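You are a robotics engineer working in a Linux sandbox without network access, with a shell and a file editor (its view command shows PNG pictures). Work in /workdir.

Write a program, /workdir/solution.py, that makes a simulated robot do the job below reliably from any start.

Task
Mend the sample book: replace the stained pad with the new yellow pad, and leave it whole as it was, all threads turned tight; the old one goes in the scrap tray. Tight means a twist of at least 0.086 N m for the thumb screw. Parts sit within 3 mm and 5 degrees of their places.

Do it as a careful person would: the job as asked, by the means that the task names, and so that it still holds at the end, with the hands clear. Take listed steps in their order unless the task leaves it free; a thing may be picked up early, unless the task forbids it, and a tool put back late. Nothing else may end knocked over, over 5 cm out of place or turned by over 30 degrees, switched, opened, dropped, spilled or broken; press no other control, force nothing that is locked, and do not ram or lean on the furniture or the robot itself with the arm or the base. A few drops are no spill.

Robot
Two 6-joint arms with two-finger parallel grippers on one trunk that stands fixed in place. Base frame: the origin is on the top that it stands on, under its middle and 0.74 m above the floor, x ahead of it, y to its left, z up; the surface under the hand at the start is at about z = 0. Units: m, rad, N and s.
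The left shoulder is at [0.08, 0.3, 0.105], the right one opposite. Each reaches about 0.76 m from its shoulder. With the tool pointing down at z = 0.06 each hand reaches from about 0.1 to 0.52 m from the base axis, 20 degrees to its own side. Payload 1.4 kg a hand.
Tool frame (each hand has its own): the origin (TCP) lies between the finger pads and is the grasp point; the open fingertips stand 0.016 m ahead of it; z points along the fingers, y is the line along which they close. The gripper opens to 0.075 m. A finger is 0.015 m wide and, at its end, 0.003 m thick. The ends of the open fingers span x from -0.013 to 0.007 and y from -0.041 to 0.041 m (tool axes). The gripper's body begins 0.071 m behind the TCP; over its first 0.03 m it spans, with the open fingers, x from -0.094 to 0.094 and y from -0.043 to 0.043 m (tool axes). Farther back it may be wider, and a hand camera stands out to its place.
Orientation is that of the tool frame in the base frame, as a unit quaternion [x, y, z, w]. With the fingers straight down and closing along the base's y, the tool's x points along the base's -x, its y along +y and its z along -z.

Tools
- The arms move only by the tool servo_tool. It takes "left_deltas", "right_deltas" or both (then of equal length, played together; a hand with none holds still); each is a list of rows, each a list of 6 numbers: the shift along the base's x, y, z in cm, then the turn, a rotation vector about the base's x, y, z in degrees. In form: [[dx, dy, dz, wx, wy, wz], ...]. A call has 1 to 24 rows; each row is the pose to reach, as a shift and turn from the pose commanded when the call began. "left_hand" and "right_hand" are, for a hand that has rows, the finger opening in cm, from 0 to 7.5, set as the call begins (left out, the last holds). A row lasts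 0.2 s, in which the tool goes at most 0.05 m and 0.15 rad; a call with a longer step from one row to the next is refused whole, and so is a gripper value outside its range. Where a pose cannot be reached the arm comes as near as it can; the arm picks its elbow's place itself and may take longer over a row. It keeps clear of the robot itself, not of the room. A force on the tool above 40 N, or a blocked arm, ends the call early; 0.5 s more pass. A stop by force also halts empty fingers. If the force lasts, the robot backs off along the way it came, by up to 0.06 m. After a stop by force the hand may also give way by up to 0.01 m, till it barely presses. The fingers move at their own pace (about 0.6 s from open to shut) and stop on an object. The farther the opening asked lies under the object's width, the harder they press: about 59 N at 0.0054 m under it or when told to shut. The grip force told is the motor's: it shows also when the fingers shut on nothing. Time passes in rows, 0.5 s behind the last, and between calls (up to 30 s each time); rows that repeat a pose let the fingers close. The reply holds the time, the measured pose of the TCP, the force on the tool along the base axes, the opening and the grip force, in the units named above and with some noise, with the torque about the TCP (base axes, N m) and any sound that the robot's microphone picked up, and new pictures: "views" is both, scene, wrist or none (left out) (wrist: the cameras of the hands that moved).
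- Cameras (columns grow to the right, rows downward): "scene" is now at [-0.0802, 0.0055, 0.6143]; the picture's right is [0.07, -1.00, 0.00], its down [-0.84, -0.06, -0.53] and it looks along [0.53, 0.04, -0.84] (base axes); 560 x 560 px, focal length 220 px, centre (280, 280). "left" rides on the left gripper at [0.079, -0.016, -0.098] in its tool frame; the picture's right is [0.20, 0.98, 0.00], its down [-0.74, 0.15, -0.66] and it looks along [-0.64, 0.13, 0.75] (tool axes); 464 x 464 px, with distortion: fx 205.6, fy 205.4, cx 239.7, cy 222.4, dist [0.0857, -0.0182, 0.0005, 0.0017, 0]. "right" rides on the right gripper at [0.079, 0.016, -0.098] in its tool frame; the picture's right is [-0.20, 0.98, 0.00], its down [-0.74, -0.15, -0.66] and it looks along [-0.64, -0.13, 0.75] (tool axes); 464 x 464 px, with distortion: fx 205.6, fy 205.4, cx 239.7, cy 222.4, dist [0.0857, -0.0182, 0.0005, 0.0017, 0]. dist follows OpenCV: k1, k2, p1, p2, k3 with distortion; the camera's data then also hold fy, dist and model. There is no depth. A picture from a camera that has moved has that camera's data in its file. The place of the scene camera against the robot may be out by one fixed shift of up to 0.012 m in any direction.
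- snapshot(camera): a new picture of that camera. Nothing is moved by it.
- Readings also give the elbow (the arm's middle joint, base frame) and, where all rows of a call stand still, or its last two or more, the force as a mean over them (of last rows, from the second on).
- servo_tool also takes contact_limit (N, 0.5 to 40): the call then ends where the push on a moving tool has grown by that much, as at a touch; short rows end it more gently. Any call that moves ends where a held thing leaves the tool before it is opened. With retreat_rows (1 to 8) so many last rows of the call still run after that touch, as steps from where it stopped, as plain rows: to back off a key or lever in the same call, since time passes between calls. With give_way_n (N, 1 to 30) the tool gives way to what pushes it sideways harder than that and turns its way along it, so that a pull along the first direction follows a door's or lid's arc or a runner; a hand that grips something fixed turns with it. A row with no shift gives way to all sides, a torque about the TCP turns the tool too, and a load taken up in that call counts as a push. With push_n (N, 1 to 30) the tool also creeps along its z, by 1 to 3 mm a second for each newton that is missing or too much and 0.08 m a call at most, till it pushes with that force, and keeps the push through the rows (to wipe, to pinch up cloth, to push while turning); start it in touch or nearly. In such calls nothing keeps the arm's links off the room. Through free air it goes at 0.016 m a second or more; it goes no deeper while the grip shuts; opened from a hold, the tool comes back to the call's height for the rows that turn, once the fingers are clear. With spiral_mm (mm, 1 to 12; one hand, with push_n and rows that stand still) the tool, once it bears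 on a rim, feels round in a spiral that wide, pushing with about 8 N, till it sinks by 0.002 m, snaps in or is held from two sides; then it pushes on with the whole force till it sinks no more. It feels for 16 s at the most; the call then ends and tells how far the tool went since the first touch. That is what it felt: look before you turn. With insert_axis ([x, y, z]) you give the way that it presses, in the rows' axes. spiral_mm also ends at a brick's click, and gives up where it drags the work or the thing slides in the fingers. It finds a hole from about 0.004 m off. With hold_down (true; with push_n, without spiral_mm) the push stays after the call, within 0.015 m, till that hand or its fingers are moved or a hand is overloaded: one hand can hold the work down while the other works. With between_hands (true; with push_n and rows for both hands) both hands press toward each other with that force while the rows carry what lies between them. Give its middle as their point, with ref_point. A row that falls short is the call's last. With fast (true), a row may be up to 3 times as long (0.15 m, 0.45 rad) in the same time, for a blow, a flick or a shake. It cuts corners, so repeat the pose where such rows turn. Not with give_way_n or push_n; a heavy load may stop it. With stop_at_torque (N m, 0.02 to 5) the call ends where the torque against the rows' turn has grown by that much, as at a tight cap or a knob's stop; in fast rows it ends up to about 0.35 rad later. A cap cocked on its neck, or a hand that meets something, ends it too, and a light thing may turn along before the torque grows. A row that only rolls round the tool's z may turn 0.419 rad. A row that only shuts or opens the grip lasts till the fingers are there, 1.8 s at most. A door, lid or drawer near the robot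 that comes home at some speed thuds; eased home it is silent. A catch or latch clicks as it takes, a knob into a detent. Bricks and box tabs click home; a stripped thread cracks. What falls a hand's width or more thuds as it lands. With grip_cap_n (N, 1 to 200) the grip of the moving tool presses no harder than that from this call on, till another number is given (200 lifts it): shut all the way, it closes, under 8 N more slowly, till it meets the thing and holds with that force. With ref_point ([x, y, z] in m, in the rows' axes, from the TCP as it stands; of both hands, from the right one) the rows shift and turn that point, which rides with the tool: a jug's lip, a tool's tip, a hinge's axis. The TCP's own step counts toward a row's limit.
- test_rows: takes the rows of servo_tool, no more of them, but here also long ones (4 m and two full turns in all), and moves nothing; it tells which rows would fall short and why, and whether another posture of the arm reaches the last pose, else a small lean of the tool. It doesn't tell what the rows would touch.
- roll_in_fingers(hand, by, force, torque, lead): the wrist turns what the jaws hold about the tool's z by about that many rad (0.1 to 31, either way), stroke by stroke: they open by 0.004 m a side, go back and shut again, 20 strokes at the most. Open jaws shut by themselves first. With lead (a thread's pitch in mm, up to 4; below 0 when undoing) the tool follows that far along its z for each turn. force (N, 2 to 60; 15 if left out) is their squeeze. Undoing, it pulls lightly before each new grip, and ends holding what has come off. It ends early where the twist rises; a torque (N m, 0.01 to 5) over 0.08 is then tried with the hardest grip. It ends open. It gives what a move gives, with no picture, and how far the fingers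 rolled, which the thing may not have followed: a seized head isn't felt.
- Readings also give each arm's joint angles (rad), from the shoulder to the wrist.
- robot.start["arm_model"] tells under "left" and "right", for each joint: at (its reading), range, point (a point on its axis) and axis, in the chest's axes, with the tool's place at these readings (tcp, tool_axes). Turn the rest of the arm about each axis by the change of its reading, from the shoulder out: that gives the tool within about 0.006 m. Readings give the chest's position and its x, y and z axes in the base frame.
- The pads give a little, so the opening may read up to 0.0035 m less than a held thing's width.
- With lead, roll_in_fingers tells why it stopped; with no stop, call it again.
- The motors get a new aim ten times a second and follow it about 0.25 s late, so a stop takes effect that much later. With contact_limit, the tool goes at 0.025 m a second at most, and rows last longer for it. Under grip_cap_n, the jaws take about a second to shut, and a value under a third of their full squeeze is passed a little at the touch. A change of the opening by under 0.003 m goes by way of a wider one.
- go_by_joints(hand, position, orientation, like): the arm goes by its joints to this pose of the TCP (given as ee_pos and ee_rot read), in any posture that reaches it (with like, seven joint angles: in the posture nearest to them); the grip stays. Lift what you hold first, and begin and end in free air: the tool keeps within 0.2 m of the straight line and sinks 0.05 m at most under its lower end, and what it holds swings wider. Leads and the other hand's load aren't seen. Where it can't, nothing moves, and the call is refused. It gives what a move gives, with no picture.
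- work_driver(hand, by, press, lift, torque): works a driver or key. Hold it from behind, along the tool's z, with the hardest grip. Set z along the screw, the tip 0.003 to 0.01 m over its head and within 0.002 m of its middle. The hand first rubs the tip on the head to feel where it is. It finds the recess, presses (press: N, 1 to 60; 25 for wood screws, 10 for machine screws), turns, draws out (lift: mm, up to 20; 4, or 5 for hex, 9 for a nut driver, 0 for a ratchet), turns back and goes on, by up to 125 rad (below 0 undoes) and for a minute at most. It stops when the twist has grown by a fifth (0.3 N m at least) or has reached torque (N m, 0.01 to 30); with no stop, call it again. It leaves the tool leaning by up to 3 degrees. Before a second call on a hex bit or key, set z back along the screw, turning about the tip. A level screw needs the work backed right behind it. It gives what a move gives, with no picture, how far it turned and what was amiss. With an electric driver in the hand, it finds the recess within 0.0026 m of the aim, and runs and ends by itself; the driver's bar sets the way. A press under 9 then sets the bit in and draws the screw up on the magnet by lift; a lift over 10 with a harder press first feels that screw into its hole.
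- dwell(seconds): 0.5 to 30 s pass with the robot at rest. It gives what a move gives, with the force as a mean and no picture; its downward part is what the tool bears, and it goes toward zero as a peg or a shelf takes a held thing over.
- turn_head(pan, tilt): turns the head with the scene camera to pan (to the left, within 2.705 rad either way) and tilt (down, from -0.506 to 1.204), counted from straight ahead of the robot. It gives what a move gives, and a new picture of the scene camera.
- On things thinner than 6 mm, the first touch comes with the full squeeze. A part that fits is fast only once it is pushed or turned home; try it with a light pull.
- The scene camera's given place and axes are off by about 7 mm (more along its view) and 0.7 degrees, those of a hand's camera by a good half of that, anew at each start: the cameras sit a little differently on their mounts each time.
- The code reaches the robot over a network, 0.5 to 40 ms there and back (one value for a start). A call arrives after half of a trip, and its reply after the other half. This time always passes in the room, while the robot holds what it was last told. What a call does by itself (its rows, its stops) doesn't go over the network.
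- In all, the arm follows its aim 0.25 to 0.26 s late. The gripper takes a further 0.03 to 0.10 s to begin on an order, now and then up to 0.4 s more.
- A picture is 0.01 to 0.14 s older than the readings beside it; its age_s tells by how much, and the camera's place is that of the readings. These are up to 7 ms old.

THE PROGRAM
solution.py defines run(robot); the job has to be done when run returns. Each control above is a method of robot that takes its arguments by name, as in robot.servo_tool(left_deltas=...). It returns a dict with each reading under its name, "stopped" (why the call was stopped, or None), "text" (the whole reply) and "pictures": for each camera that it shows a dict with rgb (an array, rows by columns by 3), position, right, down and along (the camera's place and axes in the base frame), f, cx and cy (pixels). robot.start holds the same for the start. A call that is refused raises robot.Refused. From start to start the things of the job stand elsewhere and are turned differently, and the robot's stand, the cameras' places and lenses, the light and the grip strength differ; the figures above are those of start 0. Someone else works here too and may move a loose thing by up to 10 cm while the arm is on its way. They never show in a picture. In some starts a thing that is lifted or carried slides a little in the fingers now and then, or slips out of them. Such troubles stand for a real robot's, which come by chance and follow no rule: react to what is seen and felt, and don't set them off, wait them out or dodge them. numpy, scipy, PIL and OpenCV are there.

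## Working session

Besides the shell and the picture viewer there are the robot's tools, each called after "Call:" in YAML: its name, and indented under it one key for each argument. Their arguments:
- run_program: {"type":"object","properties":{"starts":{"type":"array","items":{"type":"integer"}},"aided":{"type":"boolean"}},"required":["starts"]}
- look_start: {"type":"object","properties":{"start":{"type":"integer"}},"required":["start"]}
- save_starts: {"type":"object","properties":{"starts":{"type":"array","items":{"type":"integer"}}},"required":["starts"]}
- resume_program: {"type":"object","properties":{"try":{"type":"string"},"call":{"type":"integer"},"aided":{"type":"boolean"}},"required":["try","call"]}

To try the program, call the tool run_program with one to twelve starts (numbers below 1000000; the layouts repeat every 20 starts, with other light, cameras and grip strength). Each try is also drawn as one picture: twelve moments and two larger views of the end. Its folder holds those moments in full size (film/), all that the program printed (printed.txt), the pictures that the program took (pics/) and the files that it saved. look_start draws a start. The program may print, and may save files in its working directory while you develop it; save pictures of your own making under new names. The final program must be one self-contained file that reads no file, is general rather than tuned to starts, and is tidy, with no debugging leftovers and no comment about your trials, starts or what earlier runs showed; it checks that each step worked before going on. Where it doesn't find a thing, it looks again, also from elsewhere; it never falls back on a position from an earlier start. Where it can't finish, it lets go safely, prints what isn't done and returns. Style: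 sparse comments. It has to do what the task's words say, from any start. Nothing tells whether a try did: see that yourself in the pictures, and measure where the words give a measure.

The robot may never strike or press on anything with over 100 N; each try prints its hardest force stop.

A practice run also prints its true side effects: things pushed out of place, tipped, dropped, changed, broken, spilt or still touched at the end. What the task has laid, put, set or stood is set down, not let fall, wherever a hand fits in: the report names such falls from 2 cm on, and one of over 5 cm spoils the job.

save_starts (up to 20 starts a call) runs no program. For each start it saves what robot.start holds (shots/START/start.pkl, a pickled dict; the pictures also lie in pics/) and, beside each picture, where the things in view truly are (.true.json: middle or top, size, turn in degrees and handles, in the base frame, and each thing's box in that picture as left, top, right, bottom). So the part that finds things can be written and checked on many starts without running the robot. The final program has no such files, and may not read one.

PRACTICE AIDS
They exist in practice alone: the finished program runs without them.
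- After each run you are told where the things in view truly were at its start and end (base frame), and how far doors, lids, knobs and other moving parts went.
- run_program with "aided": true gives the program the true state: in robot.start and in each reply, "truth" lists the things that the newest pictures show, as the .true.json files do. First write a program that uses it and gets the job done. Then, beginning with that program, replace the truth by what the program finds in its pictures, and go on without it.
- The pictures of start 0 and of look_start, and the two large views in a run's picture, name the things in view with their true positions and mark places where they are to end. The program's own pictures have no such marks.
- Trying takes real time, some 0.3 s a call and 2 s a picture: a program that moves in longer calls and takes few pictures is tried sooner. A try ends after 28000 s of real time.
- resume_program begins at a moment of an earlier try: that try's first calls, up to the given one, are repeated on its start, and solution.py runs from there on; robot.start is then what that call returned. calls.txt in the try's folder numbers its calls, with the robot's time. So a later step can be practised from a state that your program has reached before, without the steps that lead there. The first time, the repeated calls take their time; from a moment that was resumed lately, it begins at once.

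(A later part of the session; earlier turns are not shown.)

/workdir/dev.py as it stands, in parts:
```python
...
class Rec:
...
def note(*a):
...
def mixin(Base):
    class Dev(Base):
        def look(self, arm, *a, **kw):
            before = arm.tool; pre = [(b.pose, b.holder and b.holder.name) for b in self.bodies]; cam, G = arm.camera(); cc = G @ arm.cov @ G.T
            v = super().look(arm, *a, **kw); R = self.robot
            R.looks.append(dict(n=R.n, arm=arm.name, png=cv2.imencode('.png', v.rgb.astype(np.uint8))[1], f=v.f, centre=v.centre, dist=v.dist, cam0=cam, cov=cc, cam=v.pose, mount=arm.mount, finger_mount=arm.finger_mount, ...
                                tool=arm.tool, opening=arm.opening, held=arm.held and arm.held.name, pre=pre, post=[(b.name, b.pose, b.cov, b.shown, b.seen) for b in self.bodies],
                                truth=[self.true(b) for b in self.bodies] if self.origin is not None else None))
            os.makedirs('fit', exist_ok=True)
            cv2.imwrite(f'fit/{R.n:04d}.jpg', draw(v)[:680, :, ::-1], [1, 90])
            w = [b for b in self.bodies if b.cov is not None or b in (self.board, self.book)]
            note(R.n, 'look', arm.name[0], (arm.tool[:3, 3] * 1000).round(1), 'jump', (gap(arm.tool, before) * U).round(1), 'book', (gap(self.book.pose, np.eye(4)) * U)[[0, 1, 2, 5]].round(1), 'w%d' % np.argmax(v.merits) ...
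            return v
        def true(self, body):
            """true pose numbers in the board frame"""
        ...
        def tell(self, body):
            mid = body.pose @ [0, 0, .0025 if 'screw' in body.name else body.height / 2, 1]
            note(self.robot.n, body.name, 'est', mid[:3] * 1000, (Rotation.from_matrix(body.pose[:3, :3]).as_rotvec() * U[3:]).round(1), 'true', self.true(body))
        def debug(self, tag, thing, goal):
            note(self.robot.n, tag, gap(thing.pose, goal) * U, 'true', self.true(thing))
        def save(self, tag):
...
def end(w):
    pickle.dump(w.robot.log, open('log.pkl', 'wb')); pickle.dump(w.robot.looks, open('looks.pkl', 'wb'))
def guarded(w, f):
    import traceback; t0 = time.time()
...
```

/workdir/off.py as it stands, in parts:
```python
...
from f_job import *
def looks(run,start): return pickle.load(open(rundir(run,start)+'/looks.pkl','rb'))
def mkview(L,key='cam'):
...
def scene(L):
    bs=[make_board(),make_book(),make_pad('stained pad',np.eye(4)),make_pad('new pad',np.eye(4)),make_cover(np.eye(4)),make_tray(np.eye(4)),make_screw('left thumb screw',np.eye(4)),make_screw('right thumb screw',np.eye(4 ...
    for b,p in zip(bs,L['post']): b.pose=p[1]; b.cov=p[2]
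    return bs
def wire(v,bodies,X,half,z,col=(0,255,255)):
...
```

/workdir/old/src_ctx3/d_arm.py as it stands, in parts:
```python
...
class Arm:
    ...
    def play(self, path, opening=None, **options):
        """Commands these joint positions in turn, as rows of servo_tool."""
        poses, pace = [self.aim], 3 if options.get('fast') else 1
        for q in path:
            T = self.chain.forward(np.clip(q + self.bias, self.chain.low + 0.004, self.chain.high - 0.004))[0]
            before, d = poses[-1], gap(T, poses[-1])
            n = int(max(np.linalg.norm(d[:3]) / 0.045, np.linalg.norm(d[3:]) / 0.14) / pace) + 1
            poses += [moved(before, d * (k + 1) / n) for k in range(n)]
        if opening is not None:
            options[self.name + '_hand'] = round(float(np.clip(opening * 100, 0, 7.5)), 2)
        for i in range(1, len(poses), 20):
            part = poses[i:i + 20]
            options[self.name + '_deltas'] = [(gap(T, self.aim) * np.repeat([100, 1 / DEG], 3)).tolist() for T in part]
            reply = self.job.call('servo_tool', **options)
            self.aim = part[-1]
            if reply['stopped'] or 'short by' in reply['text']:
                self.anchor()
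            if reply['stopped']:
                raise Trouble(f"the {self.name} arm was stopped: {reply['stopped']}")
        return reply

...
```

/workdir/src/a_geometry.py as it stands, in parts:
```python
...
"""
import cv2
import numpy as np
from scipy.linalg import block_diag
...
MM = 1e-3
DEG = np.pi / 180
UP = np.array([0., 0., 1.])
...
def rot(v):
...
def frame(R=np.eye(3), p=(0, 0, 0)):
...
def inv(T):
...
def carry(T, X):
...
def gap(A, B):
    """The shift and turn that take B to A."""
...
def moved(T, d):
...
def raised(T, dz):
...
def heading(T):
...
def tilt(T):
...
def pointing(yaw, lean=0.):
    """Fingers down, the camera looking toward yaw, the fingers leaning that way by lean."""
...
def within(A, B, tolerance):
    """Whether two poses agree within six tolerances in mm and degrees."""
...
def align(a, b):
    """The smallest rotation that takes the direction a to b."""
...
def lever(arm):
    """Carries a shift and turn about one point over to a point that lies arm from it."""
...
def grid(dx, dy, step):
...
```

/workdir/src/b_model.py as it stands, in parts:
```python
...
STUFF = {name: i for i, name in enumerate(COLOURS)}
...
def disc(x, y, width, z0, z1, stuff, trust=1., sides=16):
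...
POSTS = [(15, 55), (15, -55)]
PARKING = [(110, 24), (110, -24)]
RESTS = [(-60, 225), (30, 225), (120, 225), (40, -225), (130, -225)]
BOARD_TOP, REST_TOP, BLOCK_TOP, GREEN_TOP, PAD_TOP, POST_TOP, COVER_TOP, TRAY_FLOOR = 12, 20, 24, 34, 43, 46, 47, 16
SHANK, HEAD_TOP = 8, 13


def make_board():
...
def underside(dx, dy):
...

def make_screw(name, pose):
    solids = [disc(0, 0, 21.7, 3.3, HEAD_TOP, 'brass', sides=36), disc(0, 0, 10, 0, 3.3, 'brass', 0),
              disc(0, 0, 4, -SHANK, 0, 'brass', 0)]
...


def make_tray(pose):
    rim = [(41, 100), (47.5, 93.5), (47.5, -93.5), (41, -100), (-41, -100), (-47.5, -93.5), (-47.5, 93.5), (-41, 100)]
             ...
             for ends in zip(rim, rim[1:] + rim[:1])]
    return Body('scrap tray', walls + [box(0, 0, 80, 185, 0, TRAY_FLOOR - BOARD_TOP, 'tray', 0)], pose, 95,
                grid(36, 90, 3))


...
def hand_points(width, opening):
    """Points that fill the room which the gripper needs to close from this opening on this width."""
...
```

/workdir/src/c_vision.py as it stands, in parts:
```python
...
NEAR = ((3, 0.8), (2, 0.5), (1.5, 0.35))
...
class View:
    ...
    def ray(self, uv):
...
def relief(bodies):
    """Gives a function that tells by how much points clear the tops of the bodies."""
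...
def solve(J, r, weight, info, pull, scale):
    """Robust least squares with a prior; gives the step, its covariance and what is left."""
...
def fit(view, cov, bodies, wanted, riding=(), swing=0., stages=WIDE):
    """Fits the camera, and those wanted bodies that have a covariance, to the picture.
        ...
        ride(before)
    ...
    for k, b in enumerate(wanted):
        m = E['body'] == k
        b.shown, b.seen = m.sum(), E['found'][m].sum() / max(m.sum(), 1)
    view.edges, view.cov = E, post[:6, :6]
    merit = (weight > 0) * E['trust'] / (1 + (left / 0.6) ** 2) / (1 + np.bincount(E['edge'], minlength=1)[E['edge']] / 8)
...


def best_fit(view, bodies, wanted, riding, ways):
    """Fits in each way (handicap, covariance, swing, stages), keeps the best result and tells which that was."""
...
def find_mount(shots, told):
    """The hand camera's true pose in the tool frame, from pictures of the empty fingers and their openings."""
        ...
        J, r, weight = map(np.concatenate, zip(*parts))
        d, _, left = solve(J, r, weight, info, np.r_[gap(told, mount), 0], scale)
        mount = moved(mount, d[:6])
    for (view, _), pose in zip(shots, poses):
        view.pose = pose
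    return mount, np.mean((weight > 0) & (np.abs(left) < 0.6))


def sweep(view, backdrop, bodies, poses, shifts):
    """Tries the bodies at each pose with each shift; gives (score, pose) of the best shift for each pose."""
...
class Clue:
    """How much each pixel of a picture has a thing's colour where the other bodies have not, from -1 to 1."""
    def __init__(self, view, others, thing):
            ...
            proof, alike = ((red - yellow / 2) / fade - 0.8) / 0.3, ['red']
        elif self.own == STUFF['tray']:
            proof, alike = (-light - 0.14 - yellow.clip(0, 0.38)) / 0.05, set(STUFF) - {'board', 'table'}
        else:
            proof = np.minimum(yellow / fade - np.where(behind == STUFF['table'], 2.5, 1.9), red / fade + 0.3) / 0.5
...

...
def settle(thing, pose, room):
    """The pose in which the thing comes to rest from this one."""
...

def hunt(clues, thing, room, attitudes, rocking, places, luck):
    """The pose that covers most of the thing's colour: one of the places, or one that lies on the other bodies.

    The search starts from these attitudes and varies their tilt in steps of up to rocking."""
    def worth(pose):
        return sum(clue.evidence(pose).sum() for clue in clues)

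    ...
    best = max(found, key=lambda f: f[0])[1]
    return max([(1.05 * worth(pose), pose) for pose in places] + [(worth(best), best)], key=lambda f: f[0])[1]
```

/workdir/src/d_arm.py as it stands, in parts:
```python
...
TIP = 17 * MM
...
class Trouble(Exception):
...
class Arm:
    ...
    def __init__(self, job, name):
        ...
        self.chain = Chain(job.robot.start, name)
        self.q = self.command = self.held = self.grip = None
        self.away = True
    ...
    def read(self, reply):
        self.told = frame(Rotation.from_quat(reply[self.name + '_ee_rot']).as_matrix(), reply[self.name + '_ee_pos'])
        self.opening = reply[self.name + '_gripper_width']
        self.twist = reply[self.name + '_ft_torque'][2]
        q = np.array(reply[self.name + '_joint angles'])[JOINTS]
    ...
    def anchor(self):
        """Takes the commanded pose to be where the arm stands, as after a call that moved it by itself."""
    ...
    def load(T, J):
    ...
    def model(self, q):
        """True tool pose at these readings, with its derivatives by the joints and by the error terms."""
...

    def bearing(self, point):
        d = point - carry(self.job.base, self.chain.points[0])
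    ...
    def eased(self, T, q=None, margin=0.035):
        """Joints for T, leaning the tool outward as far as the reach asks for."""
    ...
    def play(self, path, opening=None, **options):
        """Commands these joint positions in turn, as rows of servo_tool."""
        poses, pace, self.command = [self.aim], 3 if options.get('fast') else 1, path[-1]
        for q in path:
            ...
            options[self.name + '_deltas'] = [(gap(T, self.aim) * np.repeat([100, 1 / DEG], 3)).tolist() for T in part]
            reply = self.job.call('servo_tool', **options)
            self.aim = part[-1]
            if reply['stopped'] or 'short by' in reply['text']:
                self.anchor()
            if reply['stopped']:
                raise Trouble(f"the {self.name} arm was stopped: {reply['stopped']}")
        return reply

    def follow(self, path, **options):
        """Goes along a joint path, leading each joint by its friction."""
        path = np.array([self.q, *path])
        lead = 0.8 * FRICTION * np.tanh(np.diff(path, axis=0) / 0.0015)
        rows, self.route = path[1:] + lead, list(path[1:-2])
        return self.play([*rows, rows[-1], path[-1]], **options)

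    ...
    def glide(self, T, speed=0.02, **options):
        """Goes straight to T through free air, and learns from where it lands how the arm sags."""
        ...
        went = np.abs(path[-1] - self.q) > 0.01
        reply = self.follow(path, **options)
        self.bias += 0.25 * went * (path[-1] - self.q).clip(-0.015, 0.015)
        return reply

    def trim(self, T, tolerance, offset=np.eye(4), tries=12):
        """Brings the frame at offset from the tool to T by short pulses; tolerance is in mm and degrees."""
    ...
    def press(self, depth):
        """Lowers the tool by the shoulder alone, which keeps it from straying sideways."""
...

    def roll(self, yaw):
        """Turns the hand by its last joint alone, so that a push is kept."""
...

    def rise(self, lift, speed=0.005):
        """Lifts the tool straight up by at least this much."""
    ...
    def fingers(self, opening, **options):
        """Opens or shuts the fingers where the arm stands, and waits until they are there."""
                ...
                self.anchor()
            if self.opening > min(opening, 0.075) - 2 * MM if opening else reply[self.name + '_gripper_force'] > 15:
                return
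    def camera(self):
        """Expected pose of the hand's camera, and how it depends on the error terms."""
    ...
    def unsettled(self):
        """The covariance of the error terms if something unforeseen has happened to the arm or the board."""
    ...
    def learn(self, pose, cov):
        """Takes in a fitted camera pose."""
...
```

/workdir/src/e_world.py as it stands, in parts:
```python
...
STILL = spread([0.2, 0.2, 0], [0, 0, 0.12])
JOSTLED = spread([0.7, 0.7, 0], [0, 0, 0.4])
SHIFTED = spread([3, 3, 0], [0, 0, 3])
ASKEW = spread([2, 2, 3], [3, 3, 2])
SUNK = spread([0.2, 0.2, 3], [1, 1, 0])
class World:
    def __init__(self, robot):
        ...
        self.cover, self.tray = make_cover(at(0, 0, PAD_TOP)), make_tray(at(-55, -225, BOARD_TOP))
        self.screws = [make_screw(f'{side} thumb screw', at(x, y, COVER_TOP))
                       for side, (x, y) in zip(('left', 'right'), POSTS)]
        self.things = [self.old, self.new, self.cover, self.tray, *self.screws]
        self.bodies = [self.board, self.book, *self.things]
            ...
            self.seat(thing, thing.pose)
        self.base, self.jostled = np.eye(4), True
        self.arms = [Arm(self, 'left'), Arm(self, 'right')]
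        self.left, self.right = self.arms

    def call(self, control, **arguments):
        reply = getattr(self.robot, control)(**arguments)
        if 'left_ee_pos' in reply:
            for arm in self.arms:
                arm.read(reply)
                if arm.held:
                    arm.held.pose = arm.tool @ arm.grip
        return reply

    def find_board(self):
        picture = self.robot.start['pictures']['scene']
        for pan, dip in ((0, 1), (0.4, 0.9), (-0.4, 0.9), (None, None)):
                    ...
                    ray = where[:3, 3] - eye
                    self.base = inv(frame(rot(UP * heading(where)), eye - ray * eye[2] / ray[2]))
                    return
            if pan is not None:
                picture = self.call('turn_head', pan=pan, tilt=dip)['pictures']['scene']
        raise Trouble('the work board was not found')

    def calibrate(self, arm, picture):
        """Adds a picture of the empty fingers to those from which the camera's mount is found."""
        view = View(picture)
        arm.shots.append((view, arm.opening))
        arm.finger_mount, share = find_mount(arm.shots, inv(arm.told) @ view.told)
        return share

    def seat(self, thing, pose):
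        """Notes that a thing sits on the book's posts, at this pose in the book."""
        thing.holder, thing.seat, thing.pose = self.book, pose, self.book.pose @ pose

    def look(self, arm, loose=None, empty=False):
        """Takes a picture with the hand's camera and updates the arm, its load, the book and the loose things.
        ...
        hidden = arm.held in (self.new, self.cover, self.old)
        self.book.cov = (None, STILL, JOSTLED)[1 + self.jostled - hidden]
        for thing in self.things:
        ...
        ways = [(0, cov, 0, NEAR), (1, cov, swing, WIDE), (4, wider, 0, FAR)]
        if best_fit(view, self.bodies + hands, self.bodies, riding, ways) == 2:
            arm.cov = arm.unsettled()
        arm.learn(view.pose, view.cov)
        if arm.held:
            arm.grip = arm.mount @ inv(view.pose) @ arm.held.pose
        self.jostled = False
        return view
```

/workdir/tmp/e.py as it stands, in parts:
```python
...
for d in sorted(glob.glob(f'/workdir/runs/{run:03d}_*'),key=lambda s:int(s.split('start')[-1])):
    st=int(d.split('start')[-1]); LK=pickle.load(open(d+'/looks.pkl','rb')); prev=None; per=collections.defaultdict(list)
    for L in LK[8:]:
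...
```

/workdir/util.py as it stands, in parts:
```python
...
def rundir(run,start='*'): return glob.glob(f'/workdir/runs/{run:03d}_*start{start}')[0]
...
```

View /workdir/tmp/a.png

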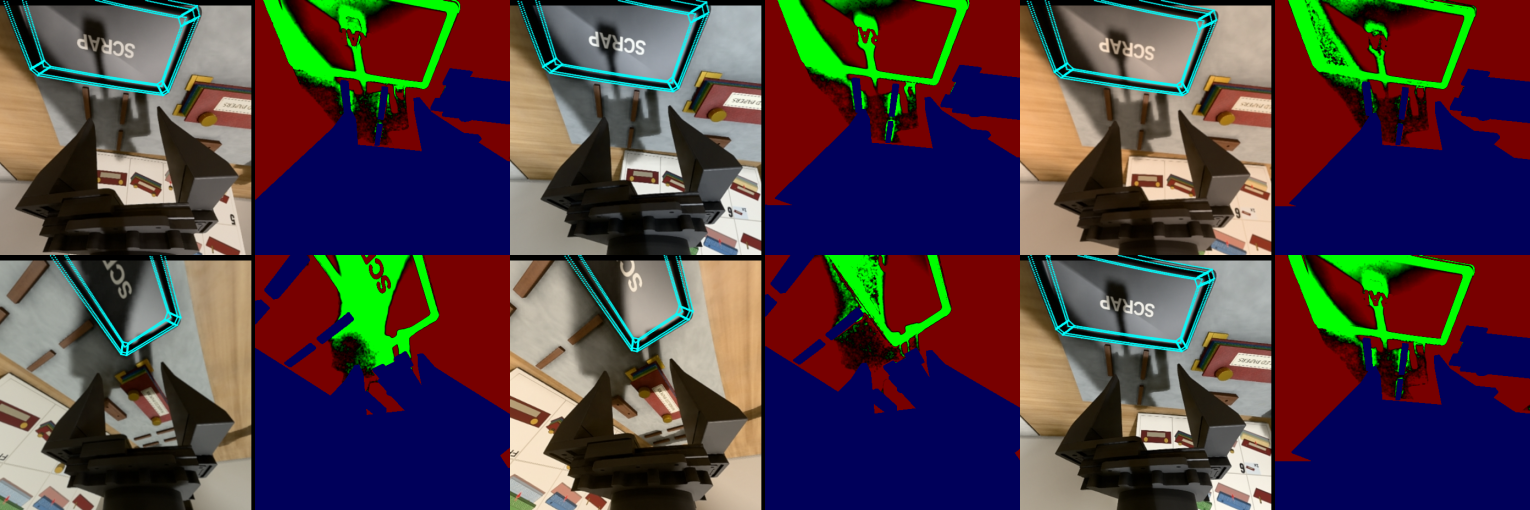

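```bash
cd /workdir && python3 - <<'EOF'
p='src/a_geometry.py'; s=open(p).read()
s=s.replace("import cv2\n","from itertools import product\n\nimport cv2\n")
open(p,'w').write(s)

p='src/b_model.py'; s=open(p).read()
a=s.index('def make_screw'); b=s.index('def make_tray')
s=s[:a]+'''class Screw(Body):
    """A thumb screw with its post and its hole in the block; its origin is under its collar."""

    def __init__(self, name, post, hole):
        solids = [disc(0, 0, 21.7, 3.3, HEAD_TOP, 'brass', sides=36), disc(0, 0, 10, 0, 3.3, 'brass', 0),
                  disc(0, 0, 4, -SHANK, 0, 'brass', 0)]
        super().__init__(name, solids, at(*post, COVER_TOP), 22, np.vstack([solid.corners for solid in solids]))
        self.post, self.hole, self.started, self.offers = post, at(*hole, BLOCK_TOP), False, 0

    def on_post(self, turns, yaw=0.):
        """Its pose in the book when it is this many turns from tight."""
        return raised(at(*self.post, COVER_TOP, yaw), PITCH * np.clip(turns, 0, THREAD))

    @property
    def turns(self):
        return (self.seat[2, 3] - COVER_TOP * MM) / PITCH


'''+s[b:]
s=s.replace("SHANK, HEAD_TOP = 8, 13\n","SHANK, HEAD_TOP = 8, 13\nPITCH, THREAD = 0.7 * MM, 6\n")
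s=s.replace("'tray', 0)], pose, 95,\n                grid(36, 90, 3))","'tray', 0)], pose)")
open(p,'w').write(s)

p='src/c_vision.py'; s=open(p).read()
s=s.replace('''        elif self.own == STUFF['tray']:
            proof, alike = (-light - 0.14 - yellow.clip(0, 0.38)) / 0.05, set(STUFF) - {'board', 'table'}
''','')
s=s.replace('''        m = E['body'] == k
        b.shown, b.seen = m.sum(), E['found'][m].sum() / max(m.sum(), 1)
''','''        m, across = E['body'] == k, np.abs(E['along'] @ b.pose[:3, :2]).argmax(1) == 0
        shares = [1.5 * E['found'][part].mean() for part in (m & across, m & ~across) if part.sum() > 12]
        b.shown, b.seen = m.sum(), min([E['found'][m].sum() / max(m.sum(), 1), *shares])
''')
s=s.replace('''def hunt(clues, thing, room, attitudes, rocking, places, luck):
    """The pose that covers most of the thing's colour: one of the places, or one that lies on the other bodies.

    The search starts from these attitudes and varies their tilt in steps of up to rocking."""
''','''def hunt(clues, thing, room, places, luck):
    """The pose that covers most of the thing's colour: one of the places, or one that lies on the other bodies."""
    if isinstance(thing, Screw):
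        rocking, attitudes = 0.5, product(range(0, 360, 20), (51, 51, 90, 180))
    else:
        rocking, attitudes = 0.2, product(range(-70, 71, 10), (0,))
    attitudes = [rot(UP * yaw * DEG) @ rot([0, tip * DEG, 0]) for yaw, tip in attitudes]

''')
s=s.replace('''    return max([(1.05 * worth(pose), pose) for pose in places] + [(worth(best), best)], key=lambda f: f[0])[1]
''','''    rivals = [(best, 1), (settle(thing, best, room), 1.04)] + [(pose, 1.08) for pose in places]
    return max(rivals, key=lambda rival: worth(rival[0]) * rival[1])[0]
''')
open(p,'w').write(s)

p='src/d_arm.py'; s=open(p).read()
a=s.index('    def roll(self'); b=s.index('    def rise(self')
s=s[:a]+s[b:]
s=s.replace("self.q = self.command = self.held = self.grip = None","self.q = self.held = self.grip = self.span = None")
s=s.replace("poses, pace, self.command = [self.aim], 3 if options.get('fast') else 1, path[-1]","poses, pace = [self.aim], 3 if options.get('fast') else 1")
s=s.replace("        self.opening = reply[self.name + '_gripper_width']\n","        self.opening, self.squeeze = reply[self.name + '_gripper_width'], reply[self.name + '_gripper_force']\n")
s=s.replace("if opening else reply[self.name + '_gripper_force'] > 15:","if opening else self.squeeze > 15:")
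s=s.replace('''    def bearing(self, point):''','''    def reaches(self, *poses):
        return all(self.margin(T) > 0.08 for T in poses)

    def bearing(self, point):''')
s=s.replace('''            reply = self.job.call('servo_tool', **options)
            self.aim = part[-1]
            if reply['stopped'] or 'short by' in reply['text']:
                self.anchor()
            if reply['stopped']:
                raise Trouble(f"the {self.name} arm was stopped: {reply['stopped']}")
        return reply
''','''            reply = self.job.call('servo_tool', **options)
            self.aim = part[-1]
            if reply['stopped'] or 'short by' in reply['text']:
                self.anchor()
            self.check_load(reply)
            if reply['stopped']:
                raise Trouble(f"the {self.name} arm was stopped: {reply['stopped']}")

    def check_load(self, reply):
        thing = self.held
        if thing and (self.opening < self.span - 4 * MM or 'left the tool' in (reply['stopped'] or '')):
            self.held, thing.lost = None, True
            raise Trouble(f'the {thing.name} slipped out of the fingers')
''')
s=s.replace("        return self.play([*rows, rows[-1], path[-1]], **options)","        self.play([*rows, rows[-1], path[-1]], **options)")
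s=s.replace('''        reply = self.follow(path, **options)
        self.bias += 0.25 * went * (path[-1] - self.q).clip(-0.015, 0.015)
        return reply
''','''        self.follow(path, **options)
        self.bias += 0.25 * went * (path[-1] - self.q).clip(-0.015, 0.015)
''')
open(p,'w').write(s)

p='src/e_world.py'; s=open(p).read()
s=s.replace('''        self.screws = [make_screw(f'{side} thumb screw', at(x, y, COVER_TOP))
                       for side, (x, y) in zip(('left', 'right'), POSTS)]
''','''        self.screws = [*map(Screw, ('left thumb screw', 'right thumb screw'), POSTS, PARKING)]
''')
s=s.replace('''        self.base, self.jostled = np.eye(4), True
''','''        self.new.seat = self.old.seat
        self.base, self.overview, self.jostled = np.eye(4), None, True
''')
s=s.replace('''        self.left, self.right = self.arms

    def call(self, control, **arguments):
        reply = getattr(self.robot, control)(**arguments)
''','''        self.left, self.right = self.arms
        for arm in self.arms:
            self.calibrate(arm, robot.start['pictures'][arm.name])

    def known(self, but=None):
        return [body for body in self.bodies if not body.lost and body is not but]

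    def call(self, control, **arguments):
        try:
            reply = getattr(self.robot, control)(**arguments)
        except self.robot.Refused as refusal:
            raise Trouble(f'{control} was refused: {refusal}') from None
''')
s=s.replace('''                    self.base = inv(frame(rot(UP * heading(where)), eye - ray * eye[2] / ray[2]))
                    return
''','''                    self.base = inv(frame(rot(UP * heading(where)), eye - ray * eye[2] / ray[2]))
                    self.overview = view.pose
                    return True
''')
s=s.replace('''        raise Trouble('the work board was not found')
''','''        raise Trouble('the work board was not found')

    def find_tray(self):
        """Finds the tray by its outline in a picture of the head's camera."""
        view, tray = View(self.call('snapshot', camera='scene')['pictures']['scene']), self.tray
        view.pose = self.overview
        turned = [at(*tray.pose[:2, 3] / MM, BOARD_TOP, a * DEG) for a in range(-45, 46, 5)]
        score, pose = sweep(view, [self.board], [tray], turned, grid(126, 126, 3))[0]
        if score < 0.25:
            raise Trouble('the scrap tray was not found')
        tray.pose, tray.cov, tray.lost = pose, SHIFTED, False
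        fit(view, STILL, self.known(), [tray], stages=NEAR)
''')
s=s.replace('''        self.book.cov = (None, STILL, JOSTLED)[1 + self.jostled - hidden]''','''        self.book.cov = (None, STILL, JOSTLED)[1 + self.jostled - hidden]''')
s=s.replace('''        if best_fit(view, self.bodies + hands, self.bodies, riding, ways) == 2:
            arm.cov = arm.unsettled()
        arm.learn(view.pose, view.cov)
''','''        if best_fit(view, self.known() + hands, self.known(), riding, ways) == 2 or self.board.seen < 0.3:
            arm.cov = arm.unsettled()
        if self.board.seen < 0.3:
            raise Trouble(f'the {arm.name} camera does not see the board as expected')
        arm.learn(view.pose, view.cov)
''')
s=s.replace('''        self.jostled = False
        return view
''','''        self.jostled, view.hands = False, hands
        return view
''')
s=s.replace('''        arm.finger_mount, share = find_mount(arm.shots, inv(arm.told) @ view.told)
        return share
''','''        arm.finger_mount = find_mount(arm.shots, inv(arm.told) @ view.told)
''')
open(p,'w').write(s)
p='src/c_vision.py'; s=open(p).read()
s=s.replace("    return mount, np.mean((weight > 0) & (np.abs(left) < 0.6))","    return mount")
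s=s.replace("        d, _, left = solve(J, r, weight, info, np.r_[gap(told, mount), 0], scale)\n        mount = moved(mount, d[:6])","        mount = moved(mount, solve(J, r, weight, info, np.r_[gap(told, mount), 0], scale)[0][:6])")
open(p,'w').write(s)
EOF
cat > src/f_job.py <<'EOF'
from e_world import *
# ---------------------------------------------------------------- the job

CLEAR = 92 * MM             # height of the TCP at which the empty fingers pass over everything
CARRY = 54 * MM             # height of the underside of a carried thing
HOLD = 21.5 * MM            # of the TCP over the collar of a gripped screw
SQUEEZE = 26                # N; the fingers slip on a screw's head at about 0.011 N m for each newton
TIGHT = 0.12                # N m over the wrist's own friction
FIRST_TURN, LAST_TURNS = 100 * DEG, 25 * DEG
ROUGH, FINE = (1.2, 1.2, 2, 2, 2, 4), (0.3, 0.3, 1.5, 1.5, 1.5, 0.2)
LOOKOUTS = list(product((-60, 70), (-230, -80, 80, 230)))
CLEARINGS = [(-80, 50), (-80, -50), (70, 135), (70, -135)]


def screw_grip(screw, yaw):
    return frame(pointing(yaw), screw.pose[:3, 3] + UP * HOLD)


def flat_grip(side, lean, low, along=0.):
    """The tool in the frame of a pad or cover, gripping across it with the fingertips low over its underside."""
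    R = pointing(side * np.pi / 2, lean)
    tips = np.array([[5 * MM, 0, TIP], [-8 * MM, 0, TIP]]) @ R.T
    return frame(R, [0, along - (R @ [-3 * MM, 0, 12 * MM])[1], low - tips[:, 2].min()])


def cheapest(options, works):
    """Of (cost, *option) tuples, the cheapest option that works, or None."""
    return next((option for _, *option in sorted(options, key=lambda o: o[0]) if works(*option)), None)


class Hands(World):
    """Moving, gripping and searching, whatever the thing."""

    def travel(self, arm, T, height=CLEAR, **options):
        """Goes up to this height, across, and down to T."""
        arm.rise(height - 3 * MM - arm.tool[2, 3], 0.01)
        arm.glide(raised(T, max(height - T[2, 3], 0)), 0.025, **options)
        if T[2, 3] < height:
            arm.glide(T, 0.01)

    def withdraw(self, arm):
        if not arm.away:
            home = carry(self.base, np.array([0.27, arm.side * 0.35, 0.13]))
            self.travel(arm, frame(pointing(heading(self.base)), home), 0.105)
            arm.away = True

    def use(self, arm):
        """Clears the way for this arm."""
        self.withdraw(self.right if arm is self.left else self.left)
        arm.away = False
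        return arm

    def begin(self, arm):
        """Finds the mount of the hand's camera and the arm's errors, on the way to the book."""
        self.look(self.use(arm))
        for x, y, z, yaw in ((0, 190, 120, 20), (-20, 130, 110, 70), (0, 90, 110, 30)):
            arm.glide(frame(pointing(-arm.side * yaw * DEG), np.array([x, arm.side * y, z]) * MM))
            self.look(arm, empty=True)
        return self.board.seen > 0.5

    def survey(self, thing, spot):
        """Clues to a thing in pictures of a spot from three sides."""
        spot = np.r_[np.clip(spot, [-0.13, -0.33], [0.09, 0.33]), CLEAR]
        arm, clues = self.use(self.left if spot[1] > -0.02 else self.right), []
        for yaw in arm.bearing(spot) + arm.side * np.array([-60, 0, 60]) * DEG:
            self.travel(arm, frame(pointing(yaw), spot), opening=0.075)
            view = self.look(arm)
            clues.append(Clue(view, self.known() + view.hands, thing))
        return clues

    def locate(self, thing):
        """Finds a thing that is lost, first where it was last, then all over the board."""
        if not thing.lost:
            return
        is_screw, last = thing in self.screws, thing.pose[:2, 3]
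        seat = thing.on_post(THREAD) if is_screw else thing.seat
        places = [self.book.pose @ seat, thing.hole if is_screw else thing.pose]
        if is_screw:
            places += [raised(places[0], 4 * MM), raised(places[0], -3 * MM)]
        room = relief(self.known())
        for spot in [last, *sorted(np.array(LOOKOUTS) * MM, key=lambda spot: np.linalg.norm(spot - last))]:
            for _ in range(2):
                clues = self.survey(thing, spot)
                pose = hunt(clues, thing, room, places[:None if is_screw else 1], self.luck)
                evidence = [] if pose is None else np.concatenate([clue.evidence(pose) for clue in clues])
                found = np.sum(evidence) > max(0.5 * np.count_nonzero(evidence), 200 if is_screw else 4000)
                self.hunted(clues, thing, pose, evidence)
                if not found or np.linalg.norm(pose[:2, 3] - spot) < 0.06:
                    break
                spot = pose[:2, 3]
            if found:
                thing.pose, thing.lost, thing.holder = pose, False, None
                if any(pose is place for place in (places[0], *places[2:])):
                    self.seat(thing, seat)
                return
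        raise Trouble(f'the {thing.name} was not found')

    def lose(self, thing, why):
        thing.lost, thing.holder = True, None
        raise Trouble(f'the {thing.name} {why}')

    def close_on(self, arm, thing, pose, tolerance, loose=None):
        """Brings the open fingers to pose(), which may change with each look, and shuts them."""
        for _ in range(4):
            self.look(arm, loose)
            if within(pose(), arm.tool, 1.5 * np.array(tolerance)):
                break
            if arm.trim(pose(), tolerance) and tolerance is ROUGH:
                break
        arm.fingers(0, grip_cap_n=self.squeeze)
        self.jostled = thing.holder is self.book
        if not -4 * MM < arm.opening - thing.width < 2 * MM:
            self.lose(thing, 'is not between the fingers as it should be')

    def hold(self, arm, thing):
        """Notes that the thing now rides in the fingers, which have centred and squared it."""
        grip = inv(arm.tool) @ thing.pose
        if thing not in self.screws:
            R = align(grip[:3, 0], grip[:3, 0] * [0, 1, 0]) @ grip[:3, :3]
        elif abs(grip[1, 2]) < 0.35:
            R = align(grip[:3, 2], grip[:3, 2] * [1, 0, 1]) @ grip[:3, :3]
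        else:
            R = grip[:3, :3]
        arm.held, arm.span, thing.holder = thing, arm.opening, None
        arm.grip = frame(R, carry(grip, thing.middle) * [1, 0, 1] - R @ thing.middle)

    def let_go(self, arm, spare=16 * MM):
        if arm.held:
            arm.play([arm.q])
        arm.held = None
        arm.fingers(arm.opening + spare)

    def offer(self, arm, goal, depth, tolerance, attempt):
        """Aims the held thing at goal(), over the last depth of which it runs in a hole or on the posts, and lowers it
        till it is in or bears on the rim. Each attempt aims a little differently. Returns the height that is left."""
        thing = arm.held
        ends = np.array([(0, 0, -SHANK)] if thing in self.screws else [(x, y, 0) for x, y in POSTS]) * MM
        key, hover = frame(p=ends.mean(0)), (5 if thing in self.screws else 3) * MM
        shift = np.r_[np.cos(2.4 * attempt), np.sin(2.4 * attempt), 0] * 0.4 * MM * np.sqrt(max(attempt - 0.5, 0))

        def height():
            return (carry(thing.pose, ends) - carry(goal(), ends))[:, 2].max()

        arm.rise(depth + hover - height(), 0.003)
        for _ in range(5):
            self.look(arm)
            tool, J, _ = arm.model(arm.q)
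            way = (lever((thing.pose @ key)[:3, 3] - tool[:3, 3]) @ J)[:3, 1]
            above = frame(p=shift + UP * depth + way / way[2] * hover) @ goal() @ key
            if within(above, thing.pose @ key, 1.3 * np.array(tolerance)):
                break
            if not within(above, thing.pose @ key, (4, 4, 4, 4, 4, 8)):
                arm.glide(raised(above, MM) @ inv(arm.grip @ key), 0.004)
            arm.trim(above, tolerance, arm.grip @ key)
        self.debug('above', thing, goal())
        if not within(above, thing.pose @ key, (4, 4, 4, 5, 5, 20)):
            raise Trouble(f'the {thing.name} could not be brought over its place')
        arm.press(height() - depth + min(depth, 4 * MM) + 3 * MM)
        self.jostled = True
        self.debug('pressed', thing, goal())
        if 2 * MM < height() < depth - MM:
            arm.glide(raised(goal(), -2 * MM) @ inv(arm.grip), 0.002)
        self.look(arm)
        self.debug('down', thing, goal())
        return height()


class Screwing(Hands):
    """The thumb screws: out of the posts, into the block, and back."""

    def swing_room(self, arm, screw):
        """The yaws between which the hand can turn about the screw's post."""
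        top = screw.on_post(THREAD)[:3, 3] + UP * HOLD
        yaws = arm.bearing(top) + np.arange(-100, 101, 10) * DEG
        good = np.r_[0, [arm.margin(frame(pointing(yaw), top)) > 0.04 for yaw in yaws], 0]
        runs = np.flatnonzero(np.diff(good)).reshape(-1, 2)
        if not len(runs):
            return 0., 0.
        first, last = runs[np.diff(runs).argmax()]
        return yaws[first], yaws[last - 1]

    def arm_for(self, screw):
        """The arm that turns this screw best, and the yaws between which it does."""
        arm, low, high = max(((arm, *self.swing_room(arm, screw)) for arm in self.arms),
                             key=lambda option: option[2] - option[1] + 0.15 * option[0].side)
        if high - low < 30 * DEG:
            raise Trouble(f'the {screw.name} is out of reach')
        return self.use(arm), low, high

    def swing(self, arm, tool, centre, angle, rise, step):
        """Turns the hand from the pose tool about the upright through centre."""
        path = [arm.q]
        for t in np.linspace(0, 1, int(abs(angle) / step) + 3)[1:]:
            T = frame(rot(UP * angle * t), centre + UP * rise * t) @ frame(p=-centre) @ tool
            path.append(arm.eased(T, path[-1], 0.02))
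        arm.follow(path[1:], fast=True)
        arm.bias += 0.25 * (path[-1] - arm.q).clip(-0.015, 0.015) * (arm.opening > 0.03)

    def regrip(self, arm, screw, yaw, tolerance=ROUGH):
        """Brings the open hand round a screw in its post to this yaw, and grips it."""
        centre = screw.pose[:3, 3]
        if arm.opening < 0.03:
            self.let_go(arm)
        if np.linalg.norm(arm.tool[:3, 3] - centre - UP * HOLD) < 8 * MM:
            now = arm.bearing(centre)
            now += (heading(arm.tool) - now) % (2 * np.pi) - np.pi
            self.swing(arm, raised(screw_grip(screw, now), 2 * MM), centre, yaw - now, -2 * MM, 0.3)
        else:
            self.travel(arm, raised(screw_grip(screw, yaw), 22 * MM), opening=0.04)
            self.look(arm)
            arm.glide(screw_grip(screw, yaw), 0.008)
        self.close_on(arm, screw, lambda: screw_grip(screw, yaw), tolerance)

    def turn(self, arm, screw, yaw, angle):
        """Turns the gripped screw from this yaw of the hand, pressing on it lightly."""
        turns, (aside, _, ahead) = angle / (2 * np.pi), (inv(arm.tool) @ screw.pose)[:3, 3]
        tool = frame(pointing(yaw), screw.pose[:3, 3]) @ frame(p=[-aside, 0, 2 * MM - ahead])
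        self.swing(arm, tool, screw.pose[:3, 3], angle, PITCH * turns, 0.22)
        self.seat(screw, screw.on_post(screw.turns + turns))

    def is_fast(self, arm, screw, seat):
        """Pulls lightly at the held screw. If the book follows, sets it back and lets go of the screw."""
        book, start = self.book.pose, arm.tool
        arm.rise(3.8 * MM)
        try:
            self.look(arm, {self.book: ASKEW})
            follows = carry(self.book.pose, seat[:3, 3])[2] - seat[2, 3]
        finally:
            self.book.pose = book
        lift = arm.tool[2, 3] - start[2, 3]
        self.debug(f'lifted {lift * 1000:.1f} follows {follows * 1000:.1f}', screw, book)
        if lift > 2 * MM and follows < 0.4 * lift:
            return False
        arm.press(lift + 2 * MM)
        self.let_go(arm)
        self.seat(screw, seat)
        return True

    def unscrew(self, screw):
        """Turns the screw out, and returns the arm that holds it."""
        arm, low, high = self.arm_for(screw)
        # the strokes without a test end short of the thread's end, so the screw is never left loose in the post
        safe = 2 * np.pi * (THREAD - screw.turns) - 30 * DEG
        count = int(np.ceil(safe / (high - low)))
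        for _ in range(count):
            self.regrip(arm, screw, low)
            self.turn(arm, screw, low, safe / count)
        for _ in range(int(2 * np.pi * (THREAD + 1) / (high - low))):
            self.regrip(arm, screw, low, (0.6, 0.6, 1.5, 1.5, 1.5, 4))
            self.turn(arm, screw, low, high - low)
            self.look(arm)
            self.hold(arm, screw)
            if not self.is_fast(arm, screw, screw.seat):
                return arm
        raise Trouble(f'the {screw.name} would not come out')

    def parking_grip(self, arm, screw, grip):
        """The tool that holds a screw, gripped so, as upright in its hole as the reach allows; None if it cannot."""
        room, hand, mouth = relief(self.known(screw)), hand_points(screw.width, 0.04), screw.hole[:3, 3]
        bearing, slant, options = arm.bearing(mouth), np.arctan2(-grip[0, 2], -grip[2, 2]), []
        leans = {np.clip(slant, -limit, limit) for limit in np.array([36, 28, 20]) * DEG}
        for outward, lean, yaw in product(range(0, 13, 2), leans, [*range(60, 111, 10), *range(-110, -59, 10)]):
            R = rot(rot(UP * bearing) @ [0, -outward * DEG, 0]) @ pointing(bearing + yaw * DEG, lean)
            tool = frame(R, mouth - R @ grip[:3, 3])
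            if tilt(tool @ grip) < 15 * DEG and room(tool, hand).min() > 0:
                margin = arm.margin(raised(tool, (SHANK + 5) * MM))
                options.append((tilt(tool @ grip) / DEG - 10 * min(margin, 0.3) + 3 * (yaw < 0), tool, margin))
        return (cheapest(options, lambda tool, margin: margin > 0.08) or [None])[0]

    def convey(self, arm, above):
        """Carries the held screw between its post and the block, to the pose above."""
        screw, height = arm.held, CARRY + SHANK * MM
        arm.rise(min(height - screw.pose[2, 3], 12 * MM))
        R = max(screw.pose, above, key=lambda pose: pose[0, 3])[:3, :3]
        way = frame(R, (screw.pose[:3, 3] + above[:3, 3]) / 2 * [1, 1, 0] + UP * height)
        arm.glide(way @ inv(arm.grip), 0.015)
        arm.glide(above @ inv(arm.grip), 0.01)

    def park(self, arm, from_post):
        """Stands the held screw in its hole of the block, or else lays it down for a better grip."""
        screw = arm.held
        tool = self.parking_grip(arm, screw, arm.grip)
        if tool is None:
            return self.lay_down(arm)
        R = (tool @ arm.grip)[:3, :3]
        goal = frame(R, screw.hole[:3, 3] + R @ UP * SHANK * MM * 0.7 * [1, 1, 0])
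        if from_post:
            self.convey(arm, raised(goal, (SHANK + 6) * MM))
        else:
            self.travel(arm, raised(goal, (SHANK + 7) * MM) @ inv(arm.grip))
        if all(self.offer(arm, lambda: goal, SHANK * MM, (0.5, 0.5, 1.5, 3, 3, 10), 2 * k) > 5 * MM for k in range(12)):
            return self.lay_down(arm)
        self.let_go(arm)
        screw.pose = screw.hole
        arm.rise(15 * MM)
        self.look(arm, {screw: ASKEW})
        self.debug('parked', screw, screw.hole)
        if screw.seen < 0.3 or not within(screw.pose, screw.hole, (4, 4, 3.5, 12, 12, 180)):
            self.lose(screw, 'does not stand in the block')
        screw.pose = at(*screw.pose[:2, 3] / MM, BLOCK_TOP)

    def lay_down(self, arm):
        """Lays the held screw on its side in a free place, where it can be gripped well."""
        screw, options = arm.held, []
        room, hand = relief(self.known(screw)), hand_points(arm.opening, arm.opening + 12 * MM)
        for spot in (at(x, y, BOARD_TOP) for x, y in CLEARINGS):
            if room(spot, grid(28, 28, 2)).min() < -MM:
                continue
            bearing = arm.bearing(spot[:3, 3])
            for yaw, lean in product(range(-100, 101, 20), range(-30, 37, 6)):
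                tool = frame(pointing(bearing + yaw * DEG, lean * DEG), spot[:3, 3])
                tool = raised(tool, -room(tool @ arm.grip, screw.skin).min())
                pose, drop = tool @ arm.grip, max(MM - room(tool, hand).min(), 0)
                cost = (abs(tilt(pose) / DEG - 51) + 30 * abs(pose[:2, 2] @ [np.cos(bearing), np.sin(bearing)])
                        + 4 * drop / MM + 50 * np.linalg.norm(pose[:3, 3] - screw.pose[:3, 3]))
                options.append((cost, raised(tool, drop)))
        best = cheapest(options, lambda tool: arm.reaches(tool, raised(tool, 30 * MM)))
        if not best:
            raise Trouble(f'there is no place to lay the {screw.name} down')
        self.travel(arm, raised(best[0], 12 * MM))
        self.look(arm)
        arm.glide(raised(best[0], -MM), 0.003)
        self.let_go(arm, 12 * MM)
        screw.lost = True
        arm.rise(20 * MM)

    def pick_up(self, screw):
        """Grips a screw that lies about, as nearly from the top of its head as can be, and returns the arm."""
        room, axis, middle = relief(self.known(screw)), screw.pose[:3, 2], carry(screw.pose, screw.middle)
        hands, options = {opening: hand_points(screw.width, opening) for opening in (0.04, 0.034, 0.029)}, []
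        for yaw, lean in product(np.arctan2(axis[1], axis[0]) + np.arange(24) * 15 * DEG, range(-32, 39, 4)):
            R = pointing(yaw, lean * DEG)
            _, skew, along = np.abs(axis @ R) * [1, 1, np.sign(-axis @ R[:, 2])]
            for arm, up, opening in product(self.arms, range(7), hands):
                cost = np.arccos(along) / DEG + 3 * up + (0.04 - opening) / MM + 100 * skew + 200 * (skew > 0.3)
                cost += 3 * (arm is not (self.left if middle[1] > 0 else self.right))
                if skew < 0.3 or (lean == 0 and opening > 0.03):
                    options.append((cost, arm, frame(R, middle + UP * up * MM - R @ [-1.5 * MM, 0, 11 * MM]), opening))
        best = cheapest(options, lambda arm, tool, opening: room(tool, hands[opening]).min() > 0.5 * MM
                        and arm.reaches(tool, raised(tool, 25 * MM)))
        if not best:
            self.lose(screw, 'lies where the fingers cannot get at it')
        arm, tool, opening = best
        offset = tool[:3, 3] - middle

        def grip():
            return frame(tool[:3, :3], carry(screw.pose, screw.middle) + offset)

        self.travel(self.use(arm), raised(tool, 25 * MM), opening=opening)
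        self.look(arm, {screw: SHIFTED})
        arm.glide(raised(grip(), 2 * MM), 0.005)
        self.close_on(arm, screw, grip, (0.7, 0.7, 0.8, 2, 2, 3))
        self.look(arm)
        self.hold(arm, screw)
        self.debug(f'picked up, slant {np.arctan2(-arm.grip[0, 2], -arm.grip[2, 2]) / DEG:.0f} skew {arm.grip[1, 2]:.2f}', screw, np.eye(4))
        arm.rise(20 * MM)
        return arm

    def take_out(self, screw):
        """Brings the screw a step nearer to standing in the block, and tells whether it stands there."""
        def parked():
            return not screw.lost and not screw.holder and within(screw.pose, screw.hole, (4, 4, 1, 1, 1, 180))

        self.locate(screw)
        if screw.holder:
            self.park(self.unscrew(screw), True)
        elif not parked():
            self.park(self.pick_up(screw), False)
        return parked()

    def start(self, screw):
        """Takes the screw from the block to its post, and tells whether its thread has taken."""
        if not self.take_out(screw):
            return False
        arm, low, high = self.arm_for(screw)
        first = self.parking_grip(arm, screw, inv(frame(pointing(0.), UP * HOLD)))
        if first is None:
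            raise Trouble(f'the {screw.name} is out of reach')

        def grip():
            return frame(first[:3, :3], screw.pose[:3, 3] - first[:3, 2] * HOLD)

        self.travel(arm, raised(grip(), 12 * MM), opening=0.04)
        self.look(arm, {screw: SHIFTED})
        if screw.seen < 0.3:
            self.lose(screw, 'is not in the block')
        arm.glide(grip(), 0.005)
        self.close_on(arm, screw, grip, (0.6, 0.6, 1, 1.5, 1.5, 4))
        self.look(arm)
        self.debug('gripped', screw, np.eye(4))
        self.hold(arm, screw)
        seat = screw.on_post(THREAD, high + heading(frame(pointing(0.)) @ arm.grip))
        depth = (POST_TOP + SHANK) * MM - seat[2, 3]
        self.convey(arm, raised(self.book.pose @ seat, 10 * MM))
        self.save('over' + screw.name[0])
        for _ in range(4):
            left = self.offer(arm, lambda: self.book.pose @ seat, depth, (0.3, 0.3, 1.5, 1.5, 1.5, 5), screw.offers % 12)
            screw.offers += 1
            self.swing(arm, raised(arm.tool, -6 * MM), carry(screw.pose, -UP * SHANK * MM), -FIRST_TURN, 0, 0.22)
            self.look(arm)
            self.debug('turned', screw, self.book.pose @ seat)
            if self.is_fast(arm, screw, screw.on_post(THREAD - FIRST_TURN / (2 * np.pi))):
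                return True
            # a touch above the post's rim shows that the screw has slid down in the fingers
            arm.grip = inv(arm.tool) @ raised(screw.pose, -max(left - depth, 0))
        self.park(arm, True)
        return False

    def screw_in(self, screw):
        """Runs the screw down in long strokes, then in short ones until the wrist feels it tight."""
        screw.started = screw.started and screw.holder or self.start(screw)
        if not screw.started:
            return False
        self.save('in' + screw.name[0])
        arm, low, high = self.arm_for(screw)
        free, twists = 2 * np.pi * screw.turns - 40 * DEG, [0.08]
        count = int(np.ceil(free / (high - low)))
        for _ in range(count):
            self.regrip(arm, screw, high)
            self.turn(arm, screw, high, -free / count)
            twists.append(arm.twist)
            self.debug(f'twist {arm.twist}', screw, self.book.pose)
        yaw, felt = low, 0
        for stroke in range(60):
            if yaw - LAST_TURNS < low:
                yaw, self.squeeze = high, SQUEEZE * (1 if stroke < 30 else 1.5)
                self.regrip(arm, screw, yaw)
            self.turn(arm, screw, yaw, -LAST_TURNS)
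            yaw -= LAST_TURNS
            felt = felt + 1 if arm.twist > np.median(twists) + TIGHT else 0
            self.debug(f'short twist {arm.twist}', screw, self.book.pose)
            if felt == 2:
                break
        self.let_go(arm)
        self.squeeze = SQUEEZE
        arm.rise(15 * MM)
        self.seat(screw, screw.on_post(0))
        self.look(arm, {screw: SUNK})
        self.debug('tight', screw, self.book.pose)
        proud = screw.pose[2, 3] - COVER_TOP * MM
        if felt < 2 or proud > 2.8 * MM:
            screw.started = False
            self.seat(screw, screw.on_post(proud / PITCH))
            raise Trouble(f'the {screw.name} did not turn down tight')
        return True


class Job(Screwing):
    """The pads and the cover, and the job as a whole."""

    def __init__(self, robot):
        super().__init__(robot)
        self.squeeze = SQUEEZE

    def free_rests(self, thing):
        """The rests on which nothing else lies, the nearest to the near corner first."""
        room = relief(self.known(thing))
        rests = [at(x, y, REST_TOP) for x, y in RESTS[1:] + RESTS[:1]]
        return [rest for rest in rests if room(rest, grid(40, 92, 3)).min() > -MM]

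    def plan_grip(self, thing, goals):
        """An arm, one of the goals, a grip and an opening with which the thing can be taken there."""
        room, options = relief(self.known(thing)), []
        hands = {opening: hand_points(thing.width, opening)
                 for opening in (0.075, thing.width + 10 * MM, thing.width + 6 * MM)}
        parting = hand_points(thing.width, thing.width + 8 * MM)
        lows = np.array((-3, -1, 0.7) if thing is self.cover else (3, 4.5)) * MM
        for arm, side, lean, along in product(self.arms, (-1, 1), range(0, 28, 3), (0, -12, 12, -24, 24, -40, 40)):
            for (k, goal), (i, low), (j, opening) in product(*map(enumerate, (goals, lows, hands))):
                cost = 60 * k + 40 * (arm is (self.left if thing is self.old else self.right)) + (side == arm.side)
                cost += lean + abs(along) + 8 * i + 6 * j
                options.append((cost, arm, goal, flat_grip(side, lean * DEG, low, along * MM), opening))

        def works(arm, goal, grip, opening):
            return (room(thing.pose @ grip, hands[opening]).min() > 0.5 * MM and room(goal @ grip, parting).min() > 0
                    and arm.reaches(*(raised(pose, height) @ grip for pose in (thing.pose, goal)
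                                      for height in (0, CARRY + 3 * MM - pose[2, 3]))))

        return cheapest(options, works) or self.lose(thing, 'lies where the fingers cannot get at it')

    def pick(self, thing, goals):
        """Grips a pad or the cover and carries it over one of the goals; returns the arm and that goal."""
        arm, goal, grip, opening = self.plan_grip(thing, goals)
        loose = None if thing.holder else {thing: SHIFTED}
        self.travel(self.use(arm), thing.pose @ raised(grip, 22 * MM), opening=opening)
        self.look(arm, loose)
        self.debug(f'found {thing.seen:.2f}', thing, np.eye(4))
        if thing.seen < 0.3:
            self.lose(thing, 'is not in its place')
        arm.glide(thing.pose @ grip, 0.006)
        self.close_on(arm, thing, lambda: thing.pose @ grip, (0.7, 1.5, 0.9, 1.5, 1, 0.7), loose)
        self.look(arm, loose)
        self.hold(arm, thing)
        self.bring(arm, goal)
        return arm, goal

    def bring(self, arm, goal):
        """Lifts the held pad or cover and carries it, level, over goal."""
        thing = arm.held
        arm.rise(CARRY - carry(thing.pose, thing.skin)[:, 2].min(), 0.003)
        self.jostled = True
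        self.look(arm)
        self.debug('lifted', thing, np.eye(4))
        arm.glide(raised(goal, CARRY - goal[2, 3]) @ inv(arm.grip), 0.02)

    def put_down(self, arm, goal):
        thing = arm.held
        self.look(arm)
        arm.glide(raised(goal, 8 * MM) @ inv(arm.grip), 0.006)
        self.look(arm)
        arm.trim(raised(goal, 6 * MM), (1.5, 1.5, 3, 1, 1, 1), arm.grip)
        arm.glide(raised(goal, -2.5 * MM) @ inv(arm.grip), 0.002)
        self.look(arm)
        self.debug('down', thing, goal)
        self.let_go(arm, 10 * MM)
        arm.rise(25 * MM)
        self.look(arm, {thing: ASKEW})
        self.debug(f'set {thing.seen:.2f}', thing, goal)
        if thing.seen < 0.3 or not within(thing.pose, goal, (10, 10, 3.5, 3, 6, 8)):
            self.lose(thing, 'does not lie where it was put')
        thing.pose = at(*thing.pose[:2, 3] / MM, goal[2, 3] / MM, heading(thing.pose))

    def take_off_cover(self):
        self.locate(self.cover)
        self.put_down(*self.pick(self.cover, self.free_rests(self.cover)))
        return True

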